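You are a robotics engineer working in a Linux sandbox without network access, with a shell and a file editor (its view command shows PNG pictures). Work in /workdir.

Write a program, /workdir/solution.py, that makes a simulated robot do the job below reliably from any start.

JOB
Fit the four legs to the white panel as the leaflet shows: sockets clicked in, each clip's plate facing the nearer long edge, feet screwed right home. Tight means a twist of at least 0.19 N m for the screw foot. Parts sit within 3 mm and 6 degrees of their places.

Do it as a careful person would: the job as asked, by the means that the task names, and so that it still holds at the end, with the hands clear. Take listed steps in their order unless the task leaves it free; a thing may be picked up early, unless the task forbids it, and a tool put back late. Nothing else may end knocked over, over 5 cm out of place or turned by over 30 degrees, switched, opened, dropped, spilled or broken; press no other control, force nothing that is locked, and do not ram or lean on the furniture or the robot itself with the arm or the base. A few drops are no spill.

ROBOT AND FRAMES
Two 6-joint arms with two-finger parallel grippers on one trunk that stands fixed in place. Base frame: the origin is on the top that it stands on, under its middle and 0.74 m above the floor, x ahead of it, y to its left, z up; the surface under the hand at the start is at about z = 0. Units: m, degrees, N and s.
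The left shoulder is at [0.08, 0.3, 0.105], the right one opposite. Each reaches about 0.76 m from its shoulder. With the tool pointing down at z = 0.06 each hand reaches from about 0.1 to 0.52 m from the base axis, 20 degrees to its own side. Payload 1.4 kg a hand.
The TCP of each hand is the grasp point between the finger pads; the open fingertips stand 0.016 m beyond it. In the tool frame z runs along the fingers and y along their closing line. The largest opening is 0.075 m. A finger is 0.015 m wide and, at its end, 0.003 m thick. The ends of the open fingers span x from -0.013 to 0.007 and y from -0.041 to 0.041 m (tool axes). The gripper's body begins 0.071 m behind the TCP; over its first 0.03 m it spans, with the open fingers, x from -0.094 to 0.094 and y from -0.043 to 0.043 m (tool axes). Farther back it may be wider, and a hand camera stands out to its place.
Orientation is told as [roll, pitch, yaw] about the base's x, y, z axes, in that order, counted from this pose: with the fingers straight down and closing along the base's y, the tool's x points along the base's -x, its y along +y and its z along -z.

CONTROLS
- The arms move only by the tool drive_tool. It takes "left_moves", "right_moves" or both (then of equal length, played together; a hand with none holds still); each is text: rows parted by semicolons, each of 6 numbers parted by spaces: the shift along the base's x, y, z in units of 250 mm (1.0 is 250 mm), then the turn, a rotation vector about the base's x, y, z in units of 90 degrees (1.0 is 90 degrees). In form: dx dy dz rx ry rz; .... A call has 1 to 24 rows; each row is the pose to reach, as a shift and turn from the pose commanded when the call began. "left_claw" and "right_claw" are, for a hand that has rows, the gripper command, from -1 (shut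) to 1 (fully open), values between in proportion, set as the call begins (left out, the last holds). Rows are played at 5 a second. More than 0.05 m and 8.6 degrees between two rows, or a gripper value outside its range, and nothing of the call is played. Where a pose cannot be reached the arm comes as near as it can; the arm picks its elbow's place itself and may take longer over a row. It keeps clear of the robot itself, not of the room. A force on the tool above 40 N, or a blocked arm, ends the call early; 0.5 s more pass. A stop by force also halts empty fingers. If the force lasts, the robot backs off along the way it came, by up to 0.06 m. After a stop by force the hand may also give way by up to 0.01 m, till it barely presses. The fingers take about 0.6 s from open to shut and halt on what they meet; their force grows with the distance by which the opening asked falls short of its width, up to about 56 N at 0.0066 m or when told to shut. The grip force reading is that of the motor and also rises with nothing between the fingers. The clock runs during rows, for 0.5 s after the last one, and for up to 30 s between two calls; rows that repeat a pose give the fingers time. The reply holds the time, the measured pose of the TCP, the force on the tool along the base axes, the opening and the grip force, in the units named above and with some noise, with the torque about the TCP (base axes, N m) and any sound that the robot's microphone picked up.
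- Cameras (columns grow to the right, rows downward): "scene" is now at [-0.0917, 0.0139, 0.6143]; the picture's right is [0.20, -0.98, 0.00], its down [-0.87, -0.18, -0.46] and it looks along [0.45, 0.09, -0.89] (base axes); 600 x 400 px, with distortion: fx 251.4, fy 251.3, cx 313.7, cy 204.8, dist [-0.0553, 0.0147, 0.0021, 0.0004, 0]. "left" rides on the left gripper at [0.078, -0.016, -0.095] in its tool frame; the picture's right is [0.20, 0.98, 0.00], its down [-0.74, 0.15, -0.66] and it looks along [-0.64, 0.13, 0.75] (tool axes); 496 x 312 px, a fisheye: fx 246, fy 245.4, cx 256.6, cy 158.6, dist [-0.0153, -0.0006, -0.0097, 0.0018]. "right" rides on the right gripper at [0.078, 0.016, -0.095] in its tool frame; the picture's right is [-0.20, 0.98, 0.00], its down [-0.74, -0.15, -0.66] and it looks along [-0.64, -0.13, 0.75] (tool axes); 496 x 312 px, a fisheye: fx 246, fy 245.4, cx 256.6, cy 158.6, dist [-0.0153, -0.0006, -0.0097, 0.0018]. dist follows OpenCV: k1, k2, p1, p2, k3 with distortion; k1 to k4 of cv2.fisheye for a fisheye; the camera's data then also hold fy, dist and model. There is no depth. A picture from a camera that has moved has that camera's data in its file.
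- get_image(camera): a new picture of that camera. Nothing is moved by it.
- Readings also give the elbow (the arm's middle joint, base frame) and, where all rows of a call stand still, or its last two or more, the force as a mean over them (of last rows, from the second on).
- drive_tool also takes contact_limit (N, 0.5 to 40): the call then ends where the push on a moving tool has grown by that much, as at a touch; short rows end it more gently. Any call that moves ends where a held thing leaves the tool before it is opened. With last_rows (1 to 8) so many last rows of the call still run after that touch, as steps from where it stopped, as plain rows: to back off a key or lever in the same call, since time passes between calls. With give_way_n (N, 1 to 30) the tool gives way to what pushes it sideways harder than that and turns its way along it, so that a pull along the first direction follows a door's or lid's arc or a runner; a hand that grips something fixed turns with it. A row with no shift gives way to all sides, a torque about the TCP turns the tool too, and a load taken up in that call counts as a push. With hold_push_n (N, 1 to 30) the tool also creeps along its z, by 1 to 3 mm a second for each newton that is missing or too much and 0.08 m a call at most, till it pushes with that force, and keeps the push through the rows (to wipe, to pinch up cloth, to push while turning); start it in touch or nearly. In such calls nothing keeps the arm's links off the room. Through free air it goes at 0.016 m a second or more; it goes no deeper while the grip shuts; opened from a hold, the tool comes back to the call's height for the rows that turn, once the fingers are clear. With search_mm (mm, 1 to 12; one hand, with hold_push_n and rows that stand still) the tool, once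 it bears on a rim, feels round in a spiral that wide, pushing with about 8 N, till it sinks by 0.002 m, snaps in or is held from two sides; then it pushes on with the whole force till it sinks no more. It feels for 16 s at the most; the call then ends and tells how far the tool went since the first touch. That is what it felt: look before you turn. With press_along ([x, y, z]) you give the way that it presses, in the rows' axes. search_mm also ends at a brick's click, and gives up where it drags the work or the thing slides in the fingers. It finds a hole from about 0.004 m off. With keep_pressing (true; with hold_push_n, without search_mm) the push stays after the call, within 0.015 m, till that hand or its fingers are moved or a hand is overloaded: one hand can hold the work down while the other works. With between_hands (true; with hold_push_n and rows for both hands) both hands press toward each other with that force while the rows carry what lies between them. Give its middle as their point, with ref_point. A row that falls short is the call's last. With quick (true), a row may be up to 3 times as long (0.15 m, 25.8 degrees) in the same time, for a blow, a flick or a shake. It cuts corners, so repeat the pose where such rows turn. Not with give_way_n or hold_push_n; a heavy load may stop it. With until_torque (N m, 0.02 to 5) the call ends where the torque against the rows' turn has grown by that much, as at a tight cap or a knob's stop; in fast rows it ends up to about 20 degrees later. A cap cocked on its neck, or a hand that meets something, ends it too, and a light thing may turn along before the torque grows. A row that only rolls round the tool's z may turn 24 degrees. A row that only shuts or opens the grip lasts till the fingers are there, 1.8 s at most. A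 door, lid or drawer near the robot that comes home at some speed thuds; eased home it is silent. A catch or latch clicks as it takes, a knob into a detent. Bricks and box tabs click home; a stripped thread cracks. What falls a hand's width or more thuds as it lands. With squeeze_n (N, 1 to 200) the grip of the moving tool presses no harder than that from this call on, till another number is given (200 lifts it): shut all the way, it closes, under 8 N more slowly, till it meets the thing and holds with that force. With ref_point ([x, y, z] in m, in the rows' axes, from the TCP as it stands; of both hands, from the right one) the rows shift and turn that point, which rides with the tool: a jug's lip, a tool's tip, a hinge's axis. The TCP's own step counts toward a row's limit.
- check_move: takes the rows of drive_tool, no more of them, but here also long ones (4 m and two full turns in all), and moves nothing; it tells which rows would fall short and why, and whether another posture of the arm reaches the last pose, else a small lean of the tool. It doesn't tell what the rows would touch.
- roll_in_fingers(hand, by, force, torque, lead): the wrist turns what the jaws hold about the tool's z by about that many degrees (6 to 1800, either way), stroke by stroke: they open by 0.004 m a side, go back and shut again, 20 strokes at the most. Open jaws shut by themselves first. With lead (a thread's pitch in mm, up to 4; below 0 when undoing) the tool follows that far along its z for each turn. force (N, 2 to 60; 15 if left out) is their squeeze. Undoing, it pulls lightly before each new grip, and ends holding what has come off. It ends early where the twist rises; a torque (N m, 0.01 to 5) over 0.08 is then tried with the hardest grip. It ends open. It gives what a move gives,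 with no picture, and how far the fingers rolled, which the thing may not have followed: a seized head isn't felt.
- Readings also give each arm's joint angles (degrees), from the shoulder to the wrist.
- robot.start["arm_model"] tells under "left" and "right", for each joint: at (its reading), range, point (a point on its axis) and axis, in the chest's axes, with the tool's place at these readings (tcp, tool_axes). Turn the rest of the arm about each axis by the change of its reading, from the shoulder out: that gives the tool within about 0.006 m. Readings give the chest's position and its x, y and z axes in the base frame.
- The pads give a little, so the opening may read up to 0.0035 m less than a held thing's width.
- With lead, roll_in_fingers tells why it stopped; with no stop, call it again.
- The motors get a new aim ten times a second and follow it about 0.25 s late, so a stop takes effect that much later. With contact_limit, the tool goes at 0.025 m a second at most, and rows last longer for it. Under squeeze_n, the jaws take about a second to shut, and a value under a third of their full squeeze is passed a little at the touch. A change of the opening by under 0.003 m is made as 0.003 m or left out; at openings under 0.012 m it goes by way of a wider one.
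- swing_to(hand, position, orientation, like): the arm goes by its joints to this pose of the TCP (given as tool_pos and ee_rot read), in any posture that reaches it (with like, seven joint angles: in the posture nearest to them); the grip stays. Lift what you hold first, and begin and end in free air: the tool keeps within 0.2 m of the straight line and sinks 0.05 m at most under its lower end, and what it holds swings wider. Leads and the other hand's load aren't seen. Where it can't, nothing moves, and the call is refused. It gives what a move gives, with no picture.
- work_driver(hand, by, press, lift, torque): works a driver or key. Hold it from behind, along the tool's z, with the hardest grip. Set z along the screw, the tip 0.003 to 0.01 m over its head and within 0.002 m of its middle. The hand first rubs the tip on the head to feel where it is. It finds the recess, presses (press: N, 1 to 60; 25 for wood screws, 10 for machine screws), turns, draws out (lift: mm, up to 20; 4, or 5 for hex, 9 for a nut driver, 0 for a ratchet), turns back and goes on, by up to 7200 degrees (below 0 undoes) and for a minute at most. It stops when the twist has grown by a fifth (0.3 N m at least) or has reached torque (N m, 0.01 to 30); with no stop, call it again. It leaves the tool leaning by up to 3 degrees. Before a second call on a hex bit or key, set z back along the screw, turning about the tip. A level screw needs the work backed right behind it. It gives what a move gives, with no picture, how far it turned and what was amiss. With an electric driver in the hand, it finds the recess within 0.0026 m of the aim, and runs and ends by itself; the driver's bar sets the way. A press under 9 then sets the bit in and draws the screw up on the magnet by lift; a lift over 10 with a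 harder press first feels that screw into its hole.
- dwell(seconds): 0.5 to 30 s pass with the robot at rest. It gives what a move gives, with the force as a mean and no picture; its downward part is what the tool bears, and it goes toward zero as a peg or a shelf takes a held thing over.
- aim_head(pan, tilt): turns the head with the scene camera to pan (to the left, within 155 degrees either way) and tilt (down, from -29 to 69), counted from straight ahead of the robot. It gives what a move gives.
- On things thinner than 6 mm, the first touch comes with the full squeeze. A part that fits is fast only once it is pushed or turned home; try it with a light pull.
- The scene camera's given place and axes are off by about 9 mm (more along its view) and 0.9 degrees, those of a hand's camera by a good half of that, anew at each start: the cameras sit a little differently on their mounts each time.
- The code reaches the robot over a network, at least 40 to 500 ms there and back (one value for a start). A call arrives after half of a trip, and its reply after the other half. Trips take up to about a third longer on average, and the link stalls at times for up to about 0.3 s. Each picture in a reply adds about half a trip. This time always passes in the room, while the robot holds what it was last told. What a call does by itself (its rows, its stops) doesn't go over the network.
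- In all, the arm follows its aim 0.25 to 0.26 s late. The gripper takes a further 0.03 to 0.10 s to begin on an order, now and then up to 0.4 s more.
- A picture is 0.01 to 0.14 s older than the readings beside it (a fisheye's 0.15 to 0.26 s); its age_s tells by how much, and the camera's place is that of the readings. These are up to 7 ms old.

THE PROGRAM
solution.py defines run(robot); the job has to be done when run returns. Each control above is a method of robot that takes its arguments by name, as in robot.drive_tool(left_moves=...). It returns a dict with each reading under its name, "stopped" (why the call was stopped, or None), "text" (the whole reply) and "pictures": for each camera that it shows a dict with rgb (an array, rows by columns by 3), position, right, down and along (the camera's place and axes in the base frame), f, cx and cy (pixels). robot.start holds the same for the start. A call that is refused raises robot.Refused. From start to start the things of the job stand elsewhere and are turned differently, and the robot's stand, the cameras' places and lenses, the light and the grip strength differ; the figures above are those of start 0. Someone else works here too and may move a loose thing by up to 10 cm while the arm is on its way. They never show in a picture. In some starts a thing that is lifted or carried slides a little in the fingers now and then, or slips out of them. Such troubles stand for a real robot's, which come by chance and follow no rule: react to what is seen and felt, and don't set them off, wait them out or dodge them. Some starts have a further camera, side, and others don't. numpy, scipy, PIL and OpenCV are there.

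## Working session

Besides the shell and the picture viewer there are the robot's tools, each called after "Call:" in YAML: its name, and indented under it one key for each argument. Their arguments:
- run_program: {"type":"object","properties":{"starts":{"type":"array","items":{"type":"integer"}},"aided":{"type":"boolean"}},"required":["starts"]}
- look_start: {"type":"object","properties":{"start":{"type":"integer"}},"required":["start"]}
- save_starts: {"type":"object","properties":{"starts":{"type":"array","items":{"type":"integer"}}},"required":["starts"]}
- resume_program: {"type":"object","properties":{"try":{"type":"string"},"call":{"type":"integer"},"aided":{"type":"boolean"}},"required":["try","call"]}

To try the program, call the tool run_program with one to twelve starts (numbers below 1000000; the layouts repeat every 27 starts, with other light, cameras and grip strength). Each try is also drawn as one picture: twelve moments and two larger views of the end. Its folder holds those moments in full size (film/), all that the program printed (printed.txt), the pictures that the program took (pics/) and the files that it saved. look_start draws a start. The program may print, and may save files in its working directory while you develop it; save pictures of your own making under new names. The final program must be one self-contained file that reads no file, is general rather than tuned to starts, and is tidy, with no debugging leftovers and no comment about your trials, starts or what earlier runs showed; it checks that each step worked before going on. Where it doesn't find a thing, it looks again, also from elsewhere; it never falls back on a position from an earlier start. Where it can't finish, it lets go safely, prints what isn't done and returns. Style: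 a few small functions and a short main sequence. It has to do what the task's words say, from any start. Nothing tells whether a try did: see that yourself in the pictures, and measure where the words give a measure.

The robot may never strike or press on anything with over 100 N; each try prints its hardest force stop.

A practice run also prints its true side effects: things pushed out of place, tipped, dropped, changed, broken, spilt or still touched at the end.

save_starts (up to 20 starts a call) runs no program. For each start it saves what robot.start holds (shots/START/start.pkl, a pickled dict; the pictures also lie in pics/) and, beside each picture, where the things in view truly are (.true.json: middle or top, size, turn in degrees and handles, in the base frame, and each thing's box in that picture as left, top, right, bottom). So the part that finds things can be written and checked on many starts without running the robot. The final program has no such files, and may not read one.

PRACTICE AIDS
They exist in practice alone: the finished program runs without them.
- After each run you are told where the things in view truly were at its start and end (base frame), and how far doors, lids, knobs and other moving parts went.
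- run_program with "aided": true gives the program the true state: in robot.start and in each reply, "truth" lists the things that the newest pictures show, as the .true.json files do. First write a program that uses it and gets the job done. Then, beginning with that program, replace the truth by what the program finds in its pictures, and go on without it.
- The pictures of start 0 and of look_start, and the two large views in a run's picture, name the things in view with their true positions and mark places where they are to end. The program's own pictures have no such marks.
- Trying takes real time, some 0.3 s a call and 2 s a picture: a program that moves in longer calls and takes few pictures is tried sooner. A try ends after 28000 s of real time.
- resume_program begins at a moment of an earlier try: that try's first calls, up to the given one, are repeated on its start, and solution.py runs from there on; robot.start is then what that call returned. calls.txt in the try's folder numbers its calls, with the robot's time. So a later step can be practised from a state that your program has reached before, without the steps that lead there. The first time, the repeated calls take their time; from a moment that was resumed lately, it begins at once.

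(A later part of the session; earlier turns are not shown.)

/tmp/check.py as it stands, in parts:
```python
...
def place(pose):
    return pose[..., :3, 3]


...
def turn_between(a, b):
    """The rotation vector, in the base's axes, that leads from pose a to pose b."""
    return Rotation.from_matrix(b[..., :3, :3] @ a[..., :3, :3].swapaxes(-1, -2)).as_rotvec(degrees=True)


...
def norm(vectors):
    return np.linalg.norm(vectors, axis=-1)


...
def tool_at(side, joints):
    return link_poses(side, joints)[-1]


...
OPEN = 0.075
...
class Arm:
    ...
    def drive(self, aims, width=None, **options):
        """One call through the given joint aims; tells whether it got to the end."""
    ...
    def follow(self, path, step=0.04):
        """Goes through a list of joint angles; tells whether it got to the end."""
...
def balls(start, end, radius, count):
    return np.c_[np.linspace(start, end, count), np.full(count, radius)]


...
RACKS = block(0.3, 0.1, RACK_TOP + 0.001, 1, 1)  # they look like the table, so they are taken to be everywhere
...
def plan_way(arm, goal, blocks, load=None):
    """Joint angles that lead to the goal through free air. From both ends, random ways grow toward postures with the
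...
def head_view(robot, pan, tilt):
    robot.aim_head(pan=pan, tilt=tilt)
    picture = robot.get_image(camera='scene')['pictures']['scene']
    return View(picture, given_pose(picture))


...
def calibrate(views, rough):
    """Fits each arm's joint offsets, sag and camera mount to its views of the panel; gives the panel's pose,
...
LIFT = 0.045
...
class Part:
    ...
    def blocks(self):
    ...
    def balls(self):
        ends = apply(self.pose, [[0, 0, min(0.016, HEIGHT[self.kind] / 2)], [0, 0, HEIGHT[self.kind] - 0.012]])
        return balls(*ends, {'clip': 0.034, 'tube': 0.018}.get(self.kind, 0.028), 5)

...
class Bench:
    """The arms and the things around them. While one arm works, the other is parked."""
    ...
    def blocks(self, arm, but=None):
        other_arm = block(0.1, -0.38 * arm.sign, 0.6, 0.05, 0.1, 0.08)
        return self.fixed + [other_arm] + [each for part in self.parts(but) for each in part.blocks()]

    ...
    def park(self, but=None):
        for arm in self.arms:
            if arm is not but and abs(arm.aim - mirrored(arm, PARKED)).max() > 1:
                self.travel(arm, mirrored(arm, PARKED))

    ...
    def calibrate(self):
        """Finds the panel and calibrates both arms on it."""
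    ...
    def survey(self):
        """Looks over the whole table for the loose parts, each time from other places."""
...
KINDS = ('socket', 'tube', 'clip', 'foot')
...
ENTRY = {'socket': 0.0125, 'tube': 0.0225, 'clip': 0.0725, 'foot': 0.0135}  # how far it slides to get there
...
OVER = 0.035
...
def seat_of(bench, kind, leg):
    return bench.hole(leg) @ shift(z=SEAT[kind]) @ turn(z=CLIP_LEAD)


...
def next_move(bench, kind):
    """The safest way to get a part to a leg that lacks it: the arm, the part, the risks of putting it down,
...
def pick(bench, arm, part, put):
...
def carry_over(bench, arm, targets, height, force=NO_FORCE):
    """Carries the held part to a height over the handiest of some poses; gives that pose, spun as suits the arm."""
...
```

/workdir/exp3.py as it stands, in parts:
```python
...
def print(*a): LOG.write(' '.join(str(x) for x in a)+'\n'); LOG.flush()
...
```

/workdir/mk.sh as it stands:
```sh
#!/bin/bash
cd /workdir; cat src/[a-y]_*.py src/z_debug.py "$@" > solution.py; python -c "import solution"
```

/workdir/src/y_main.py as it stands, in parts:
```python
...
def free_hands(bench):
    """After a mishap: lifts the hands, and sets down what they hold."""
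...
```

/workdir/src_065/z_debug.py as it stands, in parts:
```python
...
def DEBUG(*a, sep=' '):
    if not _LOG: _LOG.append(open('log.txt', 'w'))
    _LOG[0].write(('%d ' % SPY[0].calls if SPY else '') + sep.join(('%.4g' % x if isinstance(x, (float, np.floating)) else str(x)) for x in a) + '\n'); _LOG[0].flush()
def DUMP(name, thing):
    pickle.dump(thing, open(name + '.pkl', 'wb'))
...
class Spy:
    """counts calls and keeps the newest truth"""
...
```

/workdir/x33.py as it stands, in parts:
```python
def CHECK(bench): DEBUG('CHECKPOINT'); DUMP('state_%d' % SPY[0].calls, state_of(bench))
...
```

View /workdir/runs/068_start442/film.png

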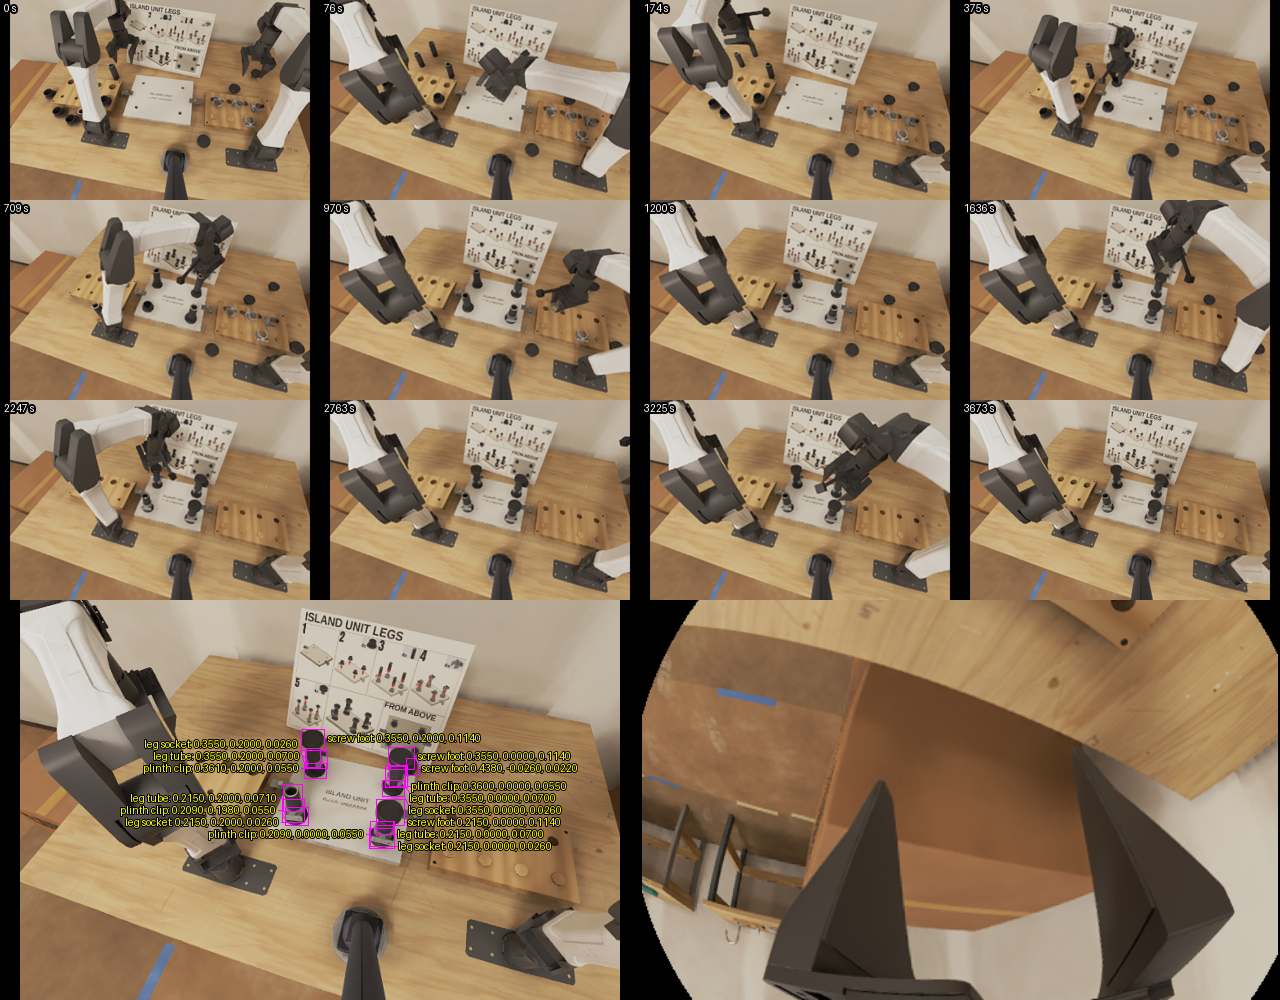

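```bash
cd /workdir; awk '$1>=1620' runs/068_start442/log.txt | grep -v 'CHECK\|survey' | cut -c1-170 | head -40; cat x32.py; echo; grep -B12 -A3 'FAILED' runs/068_start443/log.txt runs/068_start451/log.txt runs/068_start452/log.txt -h | cut -c1-170
```

```text
 [-0.6 -0.5 -0.2  1.5  0.5  0.2 -0.7  0.2  0.5 -0.8 -0.   3.3 -0.1 -0.7 -0.1  0.4 -0.2 -1.  -1.2  0.4]] [1.2143 0.3097 1.3474 0.51   0.6349 0.2076 0.7114 0.331 ]
   foot [ 0.493 -0.385  0.02 ] tilt 1 | ok off [-10 -10   1] tilt 0 yaw 119
   clip [ 0.277 -0.166  0.035] tilt 1 yaw -26.2 | ok off [-8 -3  0] tilt 0 yaw -26
   foot [ 0.09  -0.107  0.018] tilt 1 | ok off [-8 -2 -1] tilt 0 yaw -33
   clip [ 0.276 -0.345  0.037] tilt 1 yaw 93.5 | ok off [-11  -6   2] tilt 0 yaw 95
   clip [ 0.198 -0.298  0.035] tilt 1 yaw 178.8 | ok off [-11  -3   0] tilt 0 yaw -180
   clip [ 0.283 -0.258  0.035] tilt 0 yaw 63.6 | ok off [-10  -3   0] tilt 0 yaw 64
   foot [ 0.184 -0.443  0.025] tilt 1 | ok off [-14  -6   6] tilt 0 yaw 69
   tube [0.519 0.519 0.046] tilt 1 | ok off [ 3 -5 -2] tilt 0 yaw -106
   foot [ 0.375 -0.255  0.017] tilt 2 | ok off [-7 -5 -2] tilt 0 yaw 111
   tube [0.417 0.555 0.046] tilt 1 | ok off [ 2 -2 -2] tilt 0 yaw -153
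   tube [0.126 0.388 0.046] tilt 0 | ok off [ 0 -2 -2] tilt 0 yaw 153
   socket [0.107 0.465 0.022] tilt 1 | ok off [0 1 2] tilt 0 yaw -30
   tube [0.383 0.354 0.047] tilt 0 | ok off [-1 -4 -1] tilt 0 yaw 160
   socket [0.214 0.343 0.033] tilt 1 | ok off [-1 -2 -1] tilt 0 yaw -90
   socket [0.136 0.543 0.021] tilt 1 | ok off [2 0 1] tilt 0 yaw 91
   socket [0.225 0.642 0.021] tilt 1 | ok off [ 4 -2  1] tilt 0 yaw 98
   foot [ 0.184 -0.442  0.023] tilt 3 | ok off [-14  -5   4] tilt 0 yaw 69
   foot [ 0.423 -0.038  0.022] tilt 56 | ok off [-15 -12   0] tilt 72 yaw 78
1623   clip 0.5355 -1.74 [-0.1 -0.5 -0.4] c -1/0 f -87/0 s -12/0 t 175/0 z 0.114 rel 98
1628 FAILED no foot can be got to its place
1709 site foot 0.4909 {'foot': 0.49} [ 0.429 -0.033  0.023] tilt 71 | ok off [-9 -7  1] tilt 72 yaw 78
   foot [ 0.429 -0.033  0.023] tilt 71 | ok off [-9 -7  1] tilt 72 yaw 78
1710 FAILED no foot can be got to its place
1805 site foot 0.556 {'foot': 0.56} [ 0.428 -0.033  0.026] tilt 71 | ok off [-10  -7   4] tilt 72 yaw 78
   foot [ 0.428 -0.033  0.026] tilt 71 | ok off [-10  -7   4] tilt 72 yaw 78
1806 move foot leg 3 risk 31.8 right [ 0.4278 -0.0331  0.026 ] direct
1807   grasp lean -45 risk 31.8 [ 35.  12. 120.   4.   4.  67.]
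1810   look 0.636 [ 0.435 -0.031  0.013] tilt 49 | ok off [-3 -5 -9] tilt 72 yaw 78
1810 FAILED a foot cannot be grasped
1902 site foot 0.5876 {'foot': 0.59} [ 0.43  -0.032  0.023] tilt 71 | ok off [-8 -6  0] tilt 72 yaw 78
   foot [ 0.43  -0.032  0.023] tilt 71 | ok off [-8 -6  0] tilt 72 yaw 78
1903 FAILED no foot can be got to its place
1998 site foot 0.5126 {'foot': 0.51} [ 0.429 -0.034  0.025] tilt 72 | ok off [-9 -8  3] tilt 72 yaw 78
   foot [ 0.429 -0.034  0.025] tilt 72 | ok off [-9 -8  3] tilt 72 yaw 78
1999 move foot leg 3 risk 34.5 right [ 0.4293 -0.0337  0.0247] direct
2000   grasp lean -45 risk 34.5 [ 35.  12. 121.   3.   5.  67.]
2003   look 0.5465 [ 0.434 -0.03   0.015] tilt 50 | ok off [-4 -4 -8] tilt 72 yaw 78
2003 FAILED a foot cannot be grasped
2098 site foot 0.3638 {'foot': 0.36} [ 0.427 -0.032  0.023] tilt 54 | ok off [-11  -6   1] tilt 72 yaw 78
_pick_risks, _seat_risks = pick_risks, seat_risks
@guarded
def run(robot):
    import os
    global pick_risks, seat_risks
    here = int(os.getcwd().split('_start')[-1].split('_')[0]); rng = np.random.default_rng(here)
    bench = Bench(Spy(robot)); bench.calibrate()
    attempt(bench, add_part, 'socket'); CHECK(bench)
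    leg = [k for k in range(4) if bench.legs[k]][0]
    seat_risks = lambda bench, arm, kind, k: _seat_risks(bench, arm, kind, k) + (np.inf if k != leg else 0)
    tubes = [p for p in bench.loose if p.kind == 'tube']; mine = tubes[rng.integers(len(tubes))]
    others = [p.middle for p in tubes if p is not mine]
    pick_risks = lambda bench, arm, part: _pick_risks(bench, arm, part) + (np.inf if part.kind == 'tube' and min(norm(part.middle - o) for o in others) < 0.02 else 0)
    arm, part, put, _, spot = next_move(bench, 'tube')
    pick(bench, arm, part, put)
    t = arm.tool; way = place(bench.hole(leg)) - place(t); way[2] = 0
    goal = shift(*way * rng.uniform(0.1, 0.6) + [0, 0, 0.03]) @ t @ turn(y=rng.uniform(-15, 15))
    bench.travel(arm, arm.readings_for(goal))
    arm.drive([arm.aim + [0.7 * k, 0, 0, 0, 0, 0] for k in range(1, 7)], 0.05)
    DEBUG('DROPPED', place(arm.tool))
    free_hands(bench); bench.survey(); CHECK(bench)
    DEBUG('truth', [(t['centre'], t['tilt']) for t in SPY[0].truth if 'tube' in t['name'] and t['tilt'] > 20])
    global TRIES; TRIES = 3
    attempt(bench, add_part, 'tube'); CHECK(bench)
    print('done')

1507    pressed [-0.3  0.6 25.5]
1515   clip 0.4987 -0.06586 [ 0.5 -0.6 -0.4] c 1/0 f 156/0 s 23/0 t 136/0 z 0.114 rel 20
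1520 CHECKPOINT
1520 move foot leg None risk 3.45 right [ 0.2273 -0.4394  0.0244] [0.13 0.06 0.  ]
1522   grasp lean 15 risk 0.0579 [-39. -16. 135.  42.   3.  10.]
1525   look 0.9786 [ 0.226 -0.44   0.024] tilt 1 | ok off [-12  -7   5] tilt 0 yaw 102
1525   grasp lean 15 risk 0.1733 [-38. -16. 135.  43.   4.  10.]
1528   look 0.5227 [ 0.226 -0.44   0.024] tilt 1 | ok off [-103   20    5] tilt 58 yaw 86
1528   grasp lean 15 risk 0.08741 [-38. -16. 135.  43.   4.  10.]
1531   look 0.367 [ 0.226 -0.44   0.024] tilt 1 | ok off [-103   20    5] tilt 58 yaw 86
1531   grasp lean 15 risk 0.1357 [-38. -16. 135.  43.   4.  10.]
1536   shut [-0.4  0.7  0.2] [-1.8  0.2 -2. ] 0
1536 FAILED the fingers missed a foot
1631 site foot 0.8744 {'foot': 0.87, 'socket': 0.35} [ 0.317 -0.469  0.021] tilt 60 | ok off [-12  -9   2] tilt 58 yaw 86
1631 survey
   foot [ 0.317 -0.469  0.021] tilt 60 | ok off [-12  -9   2] tilt 58 yaw 86
--
1755   clip 0.4652 -0.7705 [0.7 0.4 0.3] c -1/0 f -148/0 s 148/0 t -153/0 z 0.114 rel 5
1761 CHECKPOINT
1761 move foot leg 3 risk 4.777 left [ 0.1119 -0.1735  0.0244] direct
1762   grasp lean 45 risk 4.777 [-84.  17. 112.   2.   5.   3.]
1765   look 0.6182 [ 0.111 -0.173  0.021] tilt 2 | ok off [1 3 2] tilt 0 yaw -20
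1765   grasp lean 45 risk 9.015 [-84.  19. 110.   5.   6.   2.]
1768   look 0.5911 [ 0.11  -0.173  0.021] tilt 2 | ok off [0 3 2] tilt 0 yaw -20
1768   grasp lean 45 risk 9.257 [-84.  19. 109.   6.   6.   2.]
1771   look 0.5954 [ 0.11  -0.174  0.021] tilt 1 | ok off [0 2 2] tilt 0 yaw -20
1771   grasp lean 45 risk 8.95 [-84.  19. 110.   5.   6.   2.]
1775 !! drive_tool  left hand out of reach, approached as far as the arm can: row 1 (row 1: the arm would meet the robot's body; short by 0.007 m and 0.0 degrees)
1776   met 0.1466 -0.1661 0.0393 [-0.1  0.1 -0.5]
1776 FAILED the fingers met something at a foot
1866 site foot 0.8351 {'foot': 0.84, 'socket': 0.41} [ 0.112 -0.174  0.023] tilt 1 | ok off [2 2 4] tilt 0 yaw -20
1866 survey
   foot [ 0.112 -0.174  0.023] tilt 1 | ok off [2 2 4] tilt 0 yaw -20
--
1432    stroke 0.04069 [ 0.2 -1.1 16.2] [-1.4 -0.5 -4. ]
1439    stroke 0.05554 [-1.7 -0.5 16.1] [-1.2 -0.2 -2.6]
1446    stroke 0.0572 [ 0.8  0.4 17.6] [-1.   0.2 -2.1]
1460    tighten 310 34.02 [ 0.   8.3  4.3 -8.4 -2.   4. ] 0.231 [0.06 0.08 0.16 0.2  0.33] [-9.  -0.2 31.8] [ -0.5   1.8 -10.2] c 3/4 f -157/7 s 159/1 t -85/7 z 0.115 rel
1461    pressed [-0.6 -0.1 31.4]
1475    tighten 287 34.32 [ 0.1  8.2  4.4 -8.2 -2.1  3.9] 0.3174 [0.08 0.17 0.34 0.34 0.27] [-8.8  0.  30.3] [ -0.2   1.9 -10.9] c -1/3 f 159/7 s 155/1 t -128/7 z 0.115 r
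1476    pressed [ 1.2 -0.1 31.4]
1484   clip 0.5577 0.2347 [ 1.6  0.9 -0.6] c -1/0 f 158/0 s 155/0 t -130/0 z 0.114 rel 288
1490 CHECKPOINT
1490 move foot leg 3 risk 9.114 left [ 0.3814 -0.0116  0.0287] direct
1491   grasp lean -25 risk 9.114 [-58.  23.  99.  30. -36. -33.]
1494   look 0.5023 [ 0.367 -0.009  0.021] tilt 48 | ok off [-4  7  2] tilt 0 yaw 99
1494 FAILED a foot cannot be grasped
1584 site foot 0.7444 {'foot': 0.74, 'socket': 0.41} [ 0.374 -0.011  0.022] tilt 2 | ok off [2 5 3] tilt 0 yaw 99
1584 survey
   foot [ 0.374 -0.011  0.022] tilt 2 | ok off [2 5 3] tilt 0 yaw 99
```

```bash
cd /workdir; cp -r src src_068; cat > x34.py <<'EOF'

@guarded
def run(robot):
    import os
    here = int(os.getcwd().split('_start')[-1].split('_')[0]); rng = np.random.default_rng(here)
    bench = Bench(Spy(robot)); bench.calibrate(); bench.survey(); CHECK(bench)
    DUMP('before', SPY[0].truth)
    travel = bench.travel
    def dropping(arm, goal):
        path = np.vstack([arm.aim, plan_way(arm, goal, bench.blocks(arm) + [RACKS], arm.held.balls())])
        fine = np.vstack([np.linspace(a, b, 60) for a, b in zip(path, path[1:])])
        poses = tool_at(arm.side, fine)
        way = np.r_[0, np.cumsum(np.maximum(norm(np.diff(place(poses), axis=0)) / 0.04, norm(turn_between(poses[:-1], poses[1:])) / 7))]
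        at = lambda m: np.array([np.interp(m, way, c) for c in fine.T])
        u = rng.uniform(0.05, 0.8) * way[-1]
        arm.follow([at(m) for m in np.linspace(0, u, 8)])
        DEBUG('DROP', arm.held.kind, place(arm.tool @ arm.held.pose))
        arm.drive([at(u + 0.9 * k) for k in range(1, 5)], min(arm.width + 0.015, OPEN))
        arm.held = None
    for kind in list(KINDS) * 2 + ['foot', 'tube']:
        try:
            arm, part, put, leg, spot = next_move(bench, kind)
            pick(bench, arm, part, put)
            bench.travel = dropping
            leg = int(rng.integers(4))
            carry_over(bench, arm, [spot] if spot is not None else [seat_of(bench, kind, k) for k in range(4) if k != leg], LIFT if spot is not None else ENTRY[kind] + OVER)
        except (Failed, TypeError) as e:
            DEBUG('FAILED', e)
        bench.travel = travel
        try: free_hands(bench)
        except Failed as e: DEBUG('FAILED', e)
        bench.fixed = bench.fixed
    SPY[0].truth = []
    bench.survey(); CHECK(bench); bench.park()
    for pan in 40, 0, -40: head_view(bench.robot, pan, 55)
    DUMP('after', SPY[0].truth)
    print('done')
EOF
./mk.sh xs.py x34.py
```

```text
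(no output)
```

Call:
run_program:
  starts: [405,406,407,408,409,410,411,412,413,414]
  aided: true

```text
start 405: the program ran to its end; ended at 672 s after 540 calls; force stops 0; side effects: none; picture: runs/069_start405/film.png
truly, at the start (base frame, m): leg tube middle [0.125, 0.189, 0.048], turned -131.0 degrees; plinth clip middle [0.259, -0.095, 0.035], turned -90.0 degrees; leg tube middle [0.393, 0.677, 0.048], turned 156.0 degrees; plinth clip middle [0.262, -0.171, 0.035], turned -80.0 degrees; leg tube middle [0.189, 0.696, 0.048], turned 146.0 degrees; plinth clip middle [0.259, -0.245, 0.035], turned -90.0 degrees; leg tube middle [0.482, 0.544, 0.048], turned 68.0 degrees; plinth clip middle [0.287, -0.333, 0.038], turned 174.0 degrees; leg socket middle [0.293, 0.329, 0.02], turned -53.0 degrees; screw foot middle [0.409, -0.085, 0.02], turned 80.0 degrees; screw foot middle [0.209, -0.016, 0.019], turned 143.0 degrees; leg socket middle [0.357, 0.473, 0.034], turned 44.0 degrees; screw foot middle [0.435, -0.28, 0.019], turned 100.0 degrees; leg socket middle [0.265, 0.62, 0.034], turned -90.0 degrees; screw foot middle [0.369, -0.441, 0.019], turned -101.0 degrees; leaflet middle [0.641, 0.038, 0.133], turned -105.0 degrees
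truly, at the end (base frame, m): leg tube middle [0.125, 0.189, 0.048], turned -131.0 degrees; plinth clip middle [0.31, 0.068, 0.027], turned -60.0 degrees; leg tube middle [0.415, 0.513, 0.016], turned -176.0 degrees; plinth clip middle [0.365, -0.023, 0.024], turned -107.0 degrees; leg tube middle [0.486, 0.405, 0.016], turned 126.0 degrees; plinth clip middle [0.259, -0.245, 0.035], turned -90.0 degrees; leg tube middle [0.565, 0.524, 0.016], turned 120.0 degrees; plinth clip middle [0.287, -0.333, 0.038], turned 174.0 degrees; leg socket middle [0.293, 0.329, 0.02], turned -53.0 degrees; screw foot middle [0.425, -0.072, 0.018], turned 2.0 degrees; leg socket middle [0.169, 0.42, 0.02], turned 172.0 degrees; screw foot middle [0.232, 0.017, 0.037], turned 142.0 degrees; leg socket middle [0.486, 0.472, 0.02], turned -152.0 degrees; screw foot middle [0.476, -0.099, 0.019], turned 91.0 degrees; leg socket middle [0.349, 0.437, 0.046], turned -114.0 degrees; screw foot middle [0.392, -0.043, 0.018], turned 45.0 degrees
CRASH PicklingError("Can't pickle <class '<run_path>.Bench'>: import of module '<run_path>' failed")

start 406: the program ran to its end; ended at 586 s after 540 calls; force stops 0; side effects: none; picture: runs/069_start406/film.png
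truly, at the start (base frame, m): leg tube middle [0.365, 0.413, 0.048], turned 115.0 degrees; plinth clip middle [0.209, -0.045, 0.035], turned -90.0 degrees; leg tube middle [0.036, 0.451, 0.048], turned 155.0 degrees; plinth clip middle [0.209, -0.122, 0.035], turned -95.0 degrees; leg tube middle [0.41, 0.733, 0.048], turned -107.0 degrees; plinth clip middle [0.286, -0.103, 0.035], turned 51.0 degrees; leg tube middle [0.034, 0.535, 0.048], turned -38.0 degrees; plinth clip middle [0.228, -0.202, 0.039], turned -92.0 degrees; leg socket middle [0.215, 0.445, 0.034], turned -90.0 degrees; screw foot middle [0.178, 0.029, 0.019], turned 92.0 degrees; leg socket middle [0.215, 0.52, 0.034], turned -90.0 degrees; screw foot middle [0.505, -0.023, 0.019], turned -2.0 degrees; leg socket middle [0.136, 0.652, 0.02], turned -175.0 degrees; screw foot middle [0.408, -0.22, 0.019], turned 113.0 degrees; leg socket middle [0.217, 0.75, 0.02], turned 136.0 degrees; screw foot middle [0.099, -0.091, 0.019], turned -165.0 degrees
truly, at the end (base frame, m): leg tube middle [0.268, 0.277, 0.034], turned 116.0 degrees; plinth clip middle [0.212, -0.039, 0.035], turned -150.0 degrees; leg tube middle [0.135, 0.383, 0.016], turned 169.0 degrees; plinth clip middle [0.209, -0.122, 0.035], turned -95.0 degrees; leg tube middle [0.41, 0.733, 0.048], turned -107.0 degrees; plinth clip middle [0.365, 0.021, 0.024], turned -178.0 degrees; leg tube middle [0.331, 0.495, 0.042], turned 89.0 degrees; plinth clip middle [0.228, -0.202, 0.039], turned -92.0 degrees; leg socket middle [0.369, 0.317, 0.043], turned -105.0 degrees; screw foot middle [0.289, 0.055, 0.042], turned 116.0 degrees; leg socket middle [0.121, 0.521, 0.025], turned -90.0 degrees; screw foot middle [0.505, -0.023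, 0.019], turned -2.0 degrees; leg socket middle [0.136, 0.652, 0.02], turned -175.0 degrees; screw foot middle [0.474, 0.103, 0.019], turned -68.0 degrees; leg socket middle [0.217, 0.75, 0.02], turned 136.0 degrees; screw foot middle [0.223, 0.123, 0.037], turned 111.0 degrees
CRASH PicklingError("Can't pickle <class '<run_path>.Bench'>: import of module '<run_path>' failed")

start 407: the program ran to its end; ended at 655 s after 543 calls; force stops 0; side effects: legs foot2 on the floor; picture: runs/069_start407/film.png
truly, at the start (base frame, m): leg tube middle [0.428, 0.298, 0.048], turned 135.0 degrees; plinth clip middle [0.282, -0.154, 0.039], turned -47.0 degrees; leg tube middle [0.265, 0.266, 0.048], turned -169.0 degrees; plinth clip middle [0.259, -0.22, 0.035], turned -90.0 degrees; leg tube middle [0.339, 0.628, 0.048], turned 139.0 degrees; plinth clip middle [0.259, -0.295, 0.035], turned -90.0 degrees; leg tube middle [0.417, 0.519, 0.048], turned -153.0 degrees; plinth clip middle [0.243, -0.367, 0.038], turned 66.0 degrees; leg socket middle [0.194, 0.376, 0.02], turned -50.0 degrees; screw foot middle [0.099, 0.07, 0.019], turned 176.0 degrees; leg socket middle [0.157, 0.47, 0.02], turned 157.0 degrees; screw foot middle [0.183, -0.448, 0.019], turned -111.0 degrees; leg socket middle [0.265, 0.495, 0.034], turned -90.0 degrees; screw foot middle [0.375, -0.436, 0.019], turned -88.0 degrees; leg socket middle [0.264, 0.662, 0.02], turned 140.0 degrees; screw foot middle [0.418, -0.3, 0.019], turned -53.0 degrees
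truly, at the end (base frame, m): leg tube middle [0.36, 0.152, 0.034], turned 165.0 degrees; plinth clip middle [0.283, -0.076, 0.009], turned 134.0 degrees; leg tube middle [0.265, 0.266, 0.048], turned -169.0 degrees; plinth clip middle [0.282, -0.081, 0.027], turned -106.0 degrees; leg tube middle [0.446, 0.523, 0.016], turned 175.0 degrees; plinth clip middle [0.259, -0.295, 0.035], turned -90.0 degrees; leg tube middle [0.422, 0.358, 0.016], turned 170.0 degrees; plinth clip middle [0.243, -0.367, 0.038], turned 66.0 degrees; leg socket middle [0.194, 0.376, 0.02], turned -50.0 degrees; screw foot middle [0.099, 0.07, 0.019], turned 176.0 degrees; leg socket middle [0.501, 0.234, 0.025], turned -82.0 degrees; screw foot middle [0.496, -0.307, 0.019], turned -159.0 degrees; leg socket middle [0.322, 0.398, 0.046], turned -98.0 degrees; leg socket middle [0.264, 0.662, 0.02], turned 140.0 degrees; screw foot middle [0.303, 0.016, 0.037], turned 56.0 degrees
CRASH PicklingError("Can't pickle <class '<run_path>.Bench'>: import of module '<run_path>' failed")

start 408: the program ran to its end; ended at 722 s after 542 calls; force stops 0; side effects: legs foot1 on the floor; picture: runs/069_start408/film.png
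truly, at the start (base frame, m): leg tube middle [0.452, 0.433, 0.048], turned -132.0 degrees; plinth clip middle [0.28, 0.001, 0.039], turned -123.0 degrees; leg tube middle [0.208, 0.772, 0.048], turned 98.0 degrees; plinth clip middle [0.259, -0.071, 0.035], turned -88.0 degrees; leg tube middle [0.453, 0.497, 0.048], turned -51.0 degrees; plinth clip middle [0.289, -0.151, 0.038], turned 168.0 degrees; leg tube middle [0.178, 0.469, 0.048], turned -167.0 degrees; plinth clip middle [0.26, -0.218, 0.035], turned -89.0 degrees; leg socket middle [0.265, 0.495, 0.034], turned -90.0 degrees; screw foot middle [0.074, 0.15, 0.019], turned 122.0 degrees; leg socket middle [0.265, 0.57, 0.034], turned -90.0 degrees; screw foot middle [0.225, -0.293, 0.019], turned -60.0 degrees; leg socket middle [0.425, 0.642, 0.02], turned -80.0 degrees; screw foot middle [0.429, -0.12, 0.019], turned 121.0 degrees; leg socket middle [0.383, 0.812, 0.02], turned -79.0 degrees; screw foot middle [0.074, -0.116, 0.019], turned 43.0 degrees
truly, at the end (base frame, m): leg tube middle [0.265, 0.184, 0.034], turned -71.0 degrees; plinth clip middle [0.292, 0.075, 0.017], turned 177.0 degrees; leg tube middle [0.444, 0.463, 0.016], turned 79.0 degrees; plinth clip middle [0.174, 0.092, 0.021], turned -150.0 degrees; leg tube middle [0.453, 0.498, 0.048], turned -50.0 degrees; plinth clip middle [0.289, -0.151, 0.038], turned 168.0 degrees; leg tube middle [0.13, 0.512, 0.016], turned -117.0 degrees; plinth clip middle [0.26, -0.218, 0.035], turned -89.0 degrees; leg socket middle [0.274, 0.424, 0.02], turned -28.0 degrees; screw foot middle [0.074, 0.15, 0.019], turned 122.0 degrees; leg socket middle [0.336, 0.515, 0.046], turned -99.0 degrees; leg socket middle [0.425, 0.642, 0.02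], turned -80.0 degrees; screw foot middle [0.521, 0.209, 0.031], turned 122.0 degrees; leg socket middle [0.383, 0.812, 0.02], turned -79.0 degrees; screw foot middle [0.073, 0.085, 0.019], turned 45.0 degrees
CRASH PicklingError("Can't pickle <class '<run_path>.Bench'>: import of module '<run_path>' failed")

start 409: the program ran to its end; ended at 628 s after 533 calls; force stops 0; side effects: none; picture: runs/069_start409/film.png
truly, at the start (base frame, m): leg tube middle [0.073, 0.478, 0.048], turned 74.0 degrees; plinth clip middle [0.277, -0.048, 0.035], turned 52.0 degrees; leg tube middle [0.366, 0.472, 0.048], turned 73.0 degrees; plinth clip middle [0.253, -0.133, 0.035], turned 2.0 degrees; leg tube middle [0.294, 0.764, 0.048], turned -115.0 degrees; plinth clip middle [0.209, -0.195, 0.035], turned -90.0 degrees; leg tube middle [0.461, 0.581, 0.048], turned -64.0 degrees; plinth clip middle [0.199, -0.262, 0.039], turned 43.0 degrees; leg socket middle [0.237, 0.375, 0.02], turned -146.0 degrees; screw foot middle [0.321, 0.029, 0.019], turned 96.0 degrees; leg socket middle [0.215, 0.52, 0.034], turned -90.0 degrees; screw foot middle [0.107, 0.119, 0.019], turned 33.0 degrees; leg socket middle [0.387, 0.579, 0.02], turned -103.0 degrees; screw foot middle [0.45, -0.223, 0.019], turned 87.0 degrees; leg socket middle [0.215, 0.67, 0.034], turned -90.0 degrees; screw foot middle [0.258, -0.345, 0.019], turned -32.0 degrees
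truly, at the end (base frame, m): plinth clip middle [0.419, 0.009, 0.009], turned 8.0 degrees; leg tube middle [0.429, 0.525, 0.016], turned 146.0 degrees; plinth clip middle [0.381, -0.033, 0.024], turned 40.0 degrees; leg tube middle [0.364, 0.417, 0.034], turned -24.0 degrees; plinth clip middle [0.209, -0.195, 0.035], turned -90.0 degrees; leg tube middle [0.378, 0.512, 0.016], turned -11.0 degrees; plinth clip middle [0.199, -0.262, 0.039], turned 43.0 degrees; leg socket middle [0.237, 0.375, 0.02], turned -146.0 degrees; screw foot middle [0.32, 0.03, 0.019], turned 99.0 degrees; leg socket middle [0.325, 0.375, 0.02], turned -137.0 degrees; screw foot middle [0.285, 0.181, 0.037], turned 58.0 degrees; leg socket middle [0.401, 0.586, 0.02], turned -64.0 degrees; screw foot middle [0.444, -0.176, 0.019], turned 85.0 degrees; leg socket middle [0.391, 0.378, 0.02], turned -147.0 degrees; screw foot middle [0.311, -0.153, 0.045], turned 35.0 degrees; leaflet middle [0.558, 0.305, 0.133], turned -79.0 degrees
CRASH PicklingError("Can't pickle <class '<run_path>.Bench'>: import of module '<run_path>' failed")

start 410: the program ran to its end; ended at 618 s after 508 calls; force stops 0; side effects: legs leg0 on the floor; picture: runs/069_start410/film.png
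truly, at the start (base frame, m): leg tube middle [0.362, 0.613, 0.048], turned 151.0 degrees; plinth clip middle [0.254, -0.146, 0.035], turned -83.0 degrees; leg tube middle [-0.018, 0.365, 0.048], turned 134.0 degrees; plinth clip middle [0.208, -0.217, 0.035], turned -86.0 degrees; leg tube middle [0.401, 0.313, 0.048], turned -42.0 degrees; plinth clip middle [0.209, -0.295, 0.035], turned -90.0 degrees; leg tube middle [0.06, 0.537, 0.048], turned 78.0 degrees; plinth clip middle [0.209, -0.37, 0.035], turned -90.0 degrees; leg socket middle [0.231, 0.291, 0.022], turned -171.0 degrees; screw foot middle [0.147, -0.005, 0.019], turned 135.0 degrees; leg socket middle [0.215, 0.42, 0.034], turned -90.0 degrees; screw foot middle [0.421, -0.09, 0.019], turned -72.0 degrees; leg socket middle [0.215, 0.495, 0.034], turned -90.0 degrees; screw foot middle [0.334, -0.439, 0.019], turned 38.0 degrees; leg socket middle [0.392, 0.537, 0.02], turned -44.0 degrees; screw foot middle [0.224, -0.494, 0.019], turned -84.0 degrees
truly, at the end (base frame, m): plinth clip middle [0.184, -0.076, 0.009], turned 60.0 degrees; leg tube middle [-0.018, 0.365, 0.048], turned 134.0 degrees; plinth clip middle [0.222, -0.187, 0.035], turned -98.0 degrees; leg tube middle [0.267, 0.153, 0.034], turned -153.0 degrees; plinth clip middle [0.209, -0.295, 0.035], turned -90.0 degrees; leg tube middle [0.424, 0.405, 0.016], turned -78.0 degrees; plinth clip middle [0.209, -0.37, 0.035], turned -90.0 degrees; leg socket middle [0.231, 0.291, 0.022], turned -171.0 degrees; screw foot middle [0.147, -0.005, 0.019], turned 135.0 degrees; leg socket middle [0.309, 0.425, 0.046], turned 80.0 degrees; screw foot middle [0.447, -0.065, 0.019], turned -73.0 degrees; leg socket middle [0.359,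 0.188, 0.038], turned 59.0 degrees; screw foot middle [0.559, -0.238, 0.019], turned 176.0 degrees; leg socket middle [0.39, 0.544, 0.02], turned -37.0 degrees; screw foot middle [0.441, -0.29, 0.019], turned 69.0 degrees; leaflet middle [0.582, 0.106, 0.133], turned -85.0 degrees
CRASH PicklingError("Can't pickle <class '<run_path>.Bench'>: import of module '<run_path>' failed")

start 411: the program ran to its end; ended at 607 s after 544 calls; force stops 0; side effects: none; picture: runs/069_start411/film.png
truly, at the start (base frame, m): leg tube middle [0.116, 0.205, 0.048], turned 169.0 degrees; plinth clip middle [0.244, -0.103, 0.038], turned 1.0 degrees; leg tube middle [0.164, 0.482, 0.048], turned -18.0 degrees; plinth clip middle [0.256, -0.17, 0.035], turned -85.0 degrees; leg tube middle [0.49, 0.657, 0.048], turned -20.0 degrees; plinth clip middle [0.259, -0.245, 0.035], turned -90.0 degrees; leg tube middle [0.208, 0.394, 0.048], turned -118.0 degrees; plinth clip middle [0.323, -0.265, 0.035], turned -7.0 degrees; leg socket middle [0.429, 0.379, 0.02], turned 88.0 degrees; screw foot middle [0.146, -0.21, 0.019], turned 166.0 degrees; leg socket middle [0.265, 0.47, 0.034], turned -90.0 degrees; screw foot middle [0.531, -0.249, 0.019], turned 33.0 degrees; leg socket middle [0.437, 0.512, 0.02], turned 26.0 degrees; screw foot middle [0.412, -0.145, 0.02], turned -142.0 degrees; leg socket middle [0.35, 0.682, 0.021], turned 169.0 degrees; screw foot middle [0.208, -0.026, 0.019], turned 163.0 degrees
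truly, at the end (base frame, m): 
CRASH PicklingError("Can't pickle <class '<run_path>.Bench'>: import of module '<run_path>' failed")

start 412: the program ran to its end; ended at 733 s after 515 calls; force stops 0; side effects: none; picture: runs/069_start412/film.png
truly, at the start (base frame, m): leg tube middle [0.49, 0.425, 0.048], turned 150.0 degrees; plinth clip middle [0.269, -0.014, 0.038], turned 85.0 degrees; leg tube middle [0.18, 0.437, 0.048], turned -167.0 degrees; plinth clip middle [0.259, -0.07, 0.035], turned -90.0 degrees; leg tube middle [0.112, 0.444, 0.048], turned 41.0 degrees; plinth clip middle [0.249, -0.186, 0.035], turned -88.0 degrees; leg tube middle [0.51, 0.512, 0.048], turned -174.0 degrees; plinth clip middle [0.336, -0.228, 0.035], turned 7.0 degrees; leg socket middle [0.265, 0.495, 0.034], turned -90.0 degrees; screw foot middle [0.412, -0.124, 0.02], turned 54.0 degrees; leg socket middle [0.206, 0.593, 0.022], turned -14.0 degrees; screw foot middle [0.448, 0.068, 0.019], turned -31.0 degrees; leg socket middle [0.172, 0.688, 0.02], turned 102.0 degrees; screw foot middle [0.44, -0.284, 0.019], turned 31.0 degrees; leg socket middle [0.233, 0.815, 0.02], turned -116.0 degrees; screw foot middle [0.115, 0.068, 0.019], turned 149.0 degrees
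truly, at the end (base frame, m): 
CRASH PicklingError("Can't pickle <class '<run_path>.Bench'>: import of module '<run_path>' failed")

start 413: the program ran to its end; ended at 565 s after 534 calls; force stops 0; side effects: none; picture: runs/069_start413/film.png
truly, at the start (base frame, m): leg tube middle [0.361, 0.748, 0.048], turned 137.0 degrees; plinth clip middle [0.259, -0.095, 0.035], turned -90.0 degrees; leg tube middle [0.531, 0.551, 0.048], turned 33.0 degrees; plinth clip middle [0.259, -0.17, 0.035], turned -90.0 degrees; leg tube middle [0.539, 0.398, 0.048], turned -154.0 degrees; plinth clip middle [0.259, -0.245, 0.035], turned -90.0 degrees; leg tube middle [0.523, 0.631, 0.048], turned -78.0 degrees; plinth clip middle [0.252, -0.321, 0.04], turned 90.0 degrees; leg socket middle [0.206, 0.381, 0.022], turned 178.0 degrees; screw foot middle [0.292, -0.022, 0.019], turned -95.0 degrees; leg socket middle [0.164, 0.533, 0.02], turned -28.0 degrees; screw foot middle [0.117, 0.036, 0.019], turned 131.0 degrees; leg socket middle [0.191, 0.618, 0.02], turned 0.0 degrees; leg socket middle [0.261, 0.689, 0.02], turned -15.0 degrees; screw foot middle [0.174, -0.183, 0.019], turned 13.0 degrees; leaflet middle [0.638, 0.135, 0.133], turned -100.0 degrees
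truly, at the end (base frame, m): leg tube middle [0.834, 0.484, 0.015], turned 0.0 degrees; plinth clip middle [0.281, 0.238, 0.027], turned 158.0 degrees; leg tube middle [0.539, 0.27, 0.016], turned 153.0 degrees; plinth clip middle [0.271, 0.052, 0.027], turned -81.0 degrees; leg tube middle [0.448, 0.339, 0.016], turned 104.0 degrees; plinth clip middle [0.259, -0.245, 0.035], turned -90.0 degrees; leg tube middle [0.523, 0.631, 0.048], turned -78.0 degrees; plinth clip middle [0.252, -0.321, 0.04], turned 90.0 degrees; leg socket middle [0.206, 0.381, 0.022], turned 178.0 degrees; screw foot middle [0.292, -0.022, 0.019], turned -95.0 degrees; leg socket middle [0.376, 0.322, 0.02], turned -60.0 degrees; screw foot middle [0.14, 0.022, 0.019], turned 49.0 degrees; leg socket middle [0.191, 0.618, 0.02], turned 0.0 degrees; screw foot middle [0.362, -0.119, 0.045], turned -170.0 degrees; leg socket middle [0.361, 0.582, 0.046], turned -41.0 degrees; screw foot middle [0.194, -0.12, 0.018], turned -164.0 degrees
CRASH PicklingError("Can't pickle <class '<run_path>.Bench'>: import of module '<run_path>' failed")

start 414: the program ran to its end; ended at 591 s after 568 calls; force stops 0; side effects: none; picture: runs/069_start414/film.png
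truly, at the start (base frame, m): leg tube middle [0.298, 0.333, 0.048], turned -41.0 degrees; plinth clip middle [0.271, -0.088, 0.04], turned -49.0 degrees; leg tube middle [0.474, 0.537, 0.048], turned -174.0 degrees; plinth clip middle [0.259, -0.17, 0.035], turned -90.0 degrees; leg tube middle [0.152, 0.211, 0.048], turned 30.0 degrees; plinth clip middle [0.261, -0.243, 0.035], turned -97.0 degrees; leg tube middle [0.422, 0.453, 0.048], turned -27.0 degrees; plinth clip middle [0.259, -0.32, 0.035], turned -90.0 degrees; leg socket middle [0.265, 0.395, 0.034], turned -90.0 degrees; screw foot middle [0.412, -0.156, 0.02], turned 100.0 degrees; leg socket middle [0.18, 0.438, 0.02], turned 64.0 degrees; screw foot middle [0.436, -0.273, 0.019], turned -121.0 degrees; leg socket middle [0.17, 0.572, 0.02], turned -15.0 degrees; screw foot middle [0.161, -0.185, 0.019], turned 54.0 degrees; leg socket middle [0.244, 0.677, 0.023], turned -173.0 degrees; screw foot middle [0.432, -0.08, 0.019], turned 102.0 degrees
truly, at the end (base frame, m): leg tube middle [0.246, 0.247, 0.034], turned -124.0 degrees; plinth clip middle [0.212, -0.022, 0.009], turned -117.0 degrees; leg tube middle [0.459, 0.375, 0.016], turned -160.0 degrees; plinth clip middle [0.259, -0.17, 0.035], turned -90.0 degrees; leg tube middle [0.152, 0.211, 0.048], turned 30.0 degrees; plinth clip middle [0.313, -0.17, 0.035], turned -96.0 degrees; leg tube middle [0.422, 0.24, 0.066], turned -58.0 degrees; plinth clip middle [0.259, -0.32, 0.035], turned -90.0 degrees; leg socket middle [0.265, 0.395, 0.034], turned -90.0 degrees; screw foot middle [0.412, -0.156, 0.02], turned 100.0 degrees; leg socket middle [0.367, 0.19, 0.038], turned -30.0 degrees; screw foot middle [0.439, -0.245, 0.019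], turned -117.0 degrees; leg socket middle [0.364, 0.387, 0.034], turned -86.0 degrees; screw foot middle [0.161, -0.185, 0.019], turned 54.0 degrees; leg socket middle [0.244, 0.677, 0.023], turned -173.0 degrees; screw foot middle [0.432, -0.08, 0.019], turned 102.0 degrees
CRASH PicklingError("Can't pickle <class '<run_path>.Bench'>: import of module '<run_path>' failed")
```

```bash
cd /workdir; cat t65.py; grep -h 'left the tool\|FAILED' runs/069_*/log.txt | cut -c1-140 | cut -d' ' -f2- | sort | uniq -c; ls runs/069_start405 | head -50 | tr '\n' ' '; ls runs/069_start405/pics | tail -4; ls runs/0{62,68}_*/survey_*.pkl | wc -l; ls -la runs/069_start405/survey*; cat t101.py
```

```text
from t60 import *
import glob, sys, time
from multiprocessing import Pool
def one(f):
    D=pickle.load(open(f,'rb')); V=[sview(d) for d in D['views']]
    for v in V: v.mingled=()
    fixed=D['fixed'] if D['calls']>200 else panel_blocks(D['panel'])+find_leaflet(V,D['panel'])
    wanted=[k for k in KINDS for leg in D['legs'] if k not in leg]
    log=[]; S.DEBUG=lambda *a,**k: log.append(a)
    t0=time.time(); parts=loose_parts(V,fixed,wanted); dt=time.time()-t0
    scores=[a[2] for a in log if a[0]=='site']; out=[]
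    T=[t for t in D['truth'] if t['name'] in KIND]
    pn=D['panel']; 
    C=np.array([centre_of(p.kind,p.pose) for p in parts]); N=np.array([min((t['centre'] for t in T),key=lambda x:norm(c-x)) for c in C])
    A=np.c_[C[:,:2]-[.3,.1],np.ones(len(C))]; W=np.linalg.solve(A.T@A+np.diag([.01,.01,0]),A.T@(N-C)) if len(C)>5 else np.zeros((3,3))
    for p,s,c in zip(parts,scores,C+A@W):
        t=min((t for t in T if KIND[t['name']]==p.kind),key=lambda t:norm(c-t['centre']))
        if norm(c-t['centre'])>0.009 or abs(tilt_of(p.pose)-t['tilt'])>12 or t['tilt']>45: out.append('%s %.2f at %s off %s tilt %d/%d'%(p.kind,s,c.round(3),MM(c-t['centre']).round(),tilt_of(p.pose),t['tilt']))
    return '%s %ds n %d/%d min %.2f lead %.2f %s'%(f[5:-4],dt,len(parts),len(wanted),min(scores+[1]),min([1]+[a[2]-max([0]+[v for k,v in a[3].items() if k!=a[1]]) for a in log if a[0]=='site']),out)
if __name__=='__main__':
    fs=sorted(glob.glob(sys.argv[1]))
    for r in Pool(2).imap(one,fs): print(r,flush=True)
      2 FAILED a clip cannot be put down as it is held
      2 FAILED a foot cannot be put down as it is held
      2 FAILED a foot is no longer where it was
before.pkl cal.pkl calls.txt film film.png log.txt pics printed.txt shot_161_pick.pkl shot_173_load.pkl shot_190_pick.pkl shot_203_load.pkl shot_220_pick.pkl shot_237_load.pkl shot_255_pick.pkl shot_265_load.pkl shot_283_pick.pkl shot_293_load.pkl shot_310_pick.pkl shot_327_load.pkl shot_345_pick.pkl shot_355_load.pkl shot_372_pick.pkl shot_382_load.pkl shot_399_pick.pkl shot_414_load.pkl shot_432_pick.pkl shot_444_load.pkl solution.py state_150.pkl survey_149.pkl survey_540.pkl trace.txt 584_right.json
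584_right.png
587_right.json
587_right.png
40
-rw-r--r-- 1 agent agent 11634391 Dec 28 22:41 runs/069_start405/survey_149.pkl
-rw-r--r-- 1 agent agent        0 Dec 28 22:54 runs/069_start405/survey_540.pkl
from t67 import *
def trial(args):
    f,seed=args; kind='tube'; b=bench_of(f); rng=np.random.default_rng(seed)
    socks=[place(p.pose) for p in b.loose if p.kind=='socket' and p.pose[2,2]>.997]; tubes=keep=[p for p in b.loose if p.kind==kind]; keep=keep[seed%len(keep)]; leg0=seed//4%4
    for k in KINDS[:2]:
        for leg in range(4):
            if k!=kind or leg!=leg0: b.legs[leg][k]=Part(k,seat_of(b,k,leg))
        b.loose=[p for p in b.loose if p.kind!=k]
    b.vacated['tube']+=[place(p.pose) for p in tubes[:1+seed%4]]+[place(keep.pose)]; b.vacated['socket']+=socks
    for _ in range(200):
        c=keep.middle+rng.uniform(0,.7)*(place(b.hole(leg0))-keep.middle)+circle(rng.uniform(.0,.08),count=360)[rng.integers(360)]; c[2]=.016
        p=Part(kind,shift(*c)@turn(*circle(90,count=360)[rng.integers(360)])@shift(z=-HEIGHT[kind]/2))
        pts=apply(p.pose,[[0,0,z] for z in np.linspace(.005,.09,6)])
        if gaps(pts*[1,1,0]+[0,0,.04],b.blocks(b.arms[0])[len(b.fixed):]+STANDS).min()>0.017 and gaps(pts*[1,1,0]+[0,0,.015],b.fixed+STANDS).min()>0.0149: break
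    b.loose.append(p); log=[]; S.DEBUG=lambda *a,**k: log.append(a)
    picks=np.array([pick_risks(b,a,p) for a in b.arms]); pl=LEANS[np.isfinite(picks).any((0,2))]
    m=next_move(b,kind)
    if m is None: return np.inf,False,c,pl,None
    r=paired(kind,pick_risks(b,m[0],p),m[2])
    return log[0][5],log[0][-1],c,pl,LEANS[r.min(1).argmin()]
if __name__=='__main__':
    fs=[sorted(glob.glob(d+'/state_*.pkl'),key=lambda p:int(p.split('_')[-1][:-4]))[0] for d in sorted(glob.glob('runs/059_start*'))]
    R=Pool(2).map(trial,[(f,9*s+i) for i,f in enumerate(fs) for s in range(4)])
    for r,d,c,pl,l in R: print(c[:2].round(2),'%.1f'%r,d,l,pl[[0,-1]] if len(pl) else '')
    print(sum(np.isfinite(r[0]) for r in R),len(R))
```

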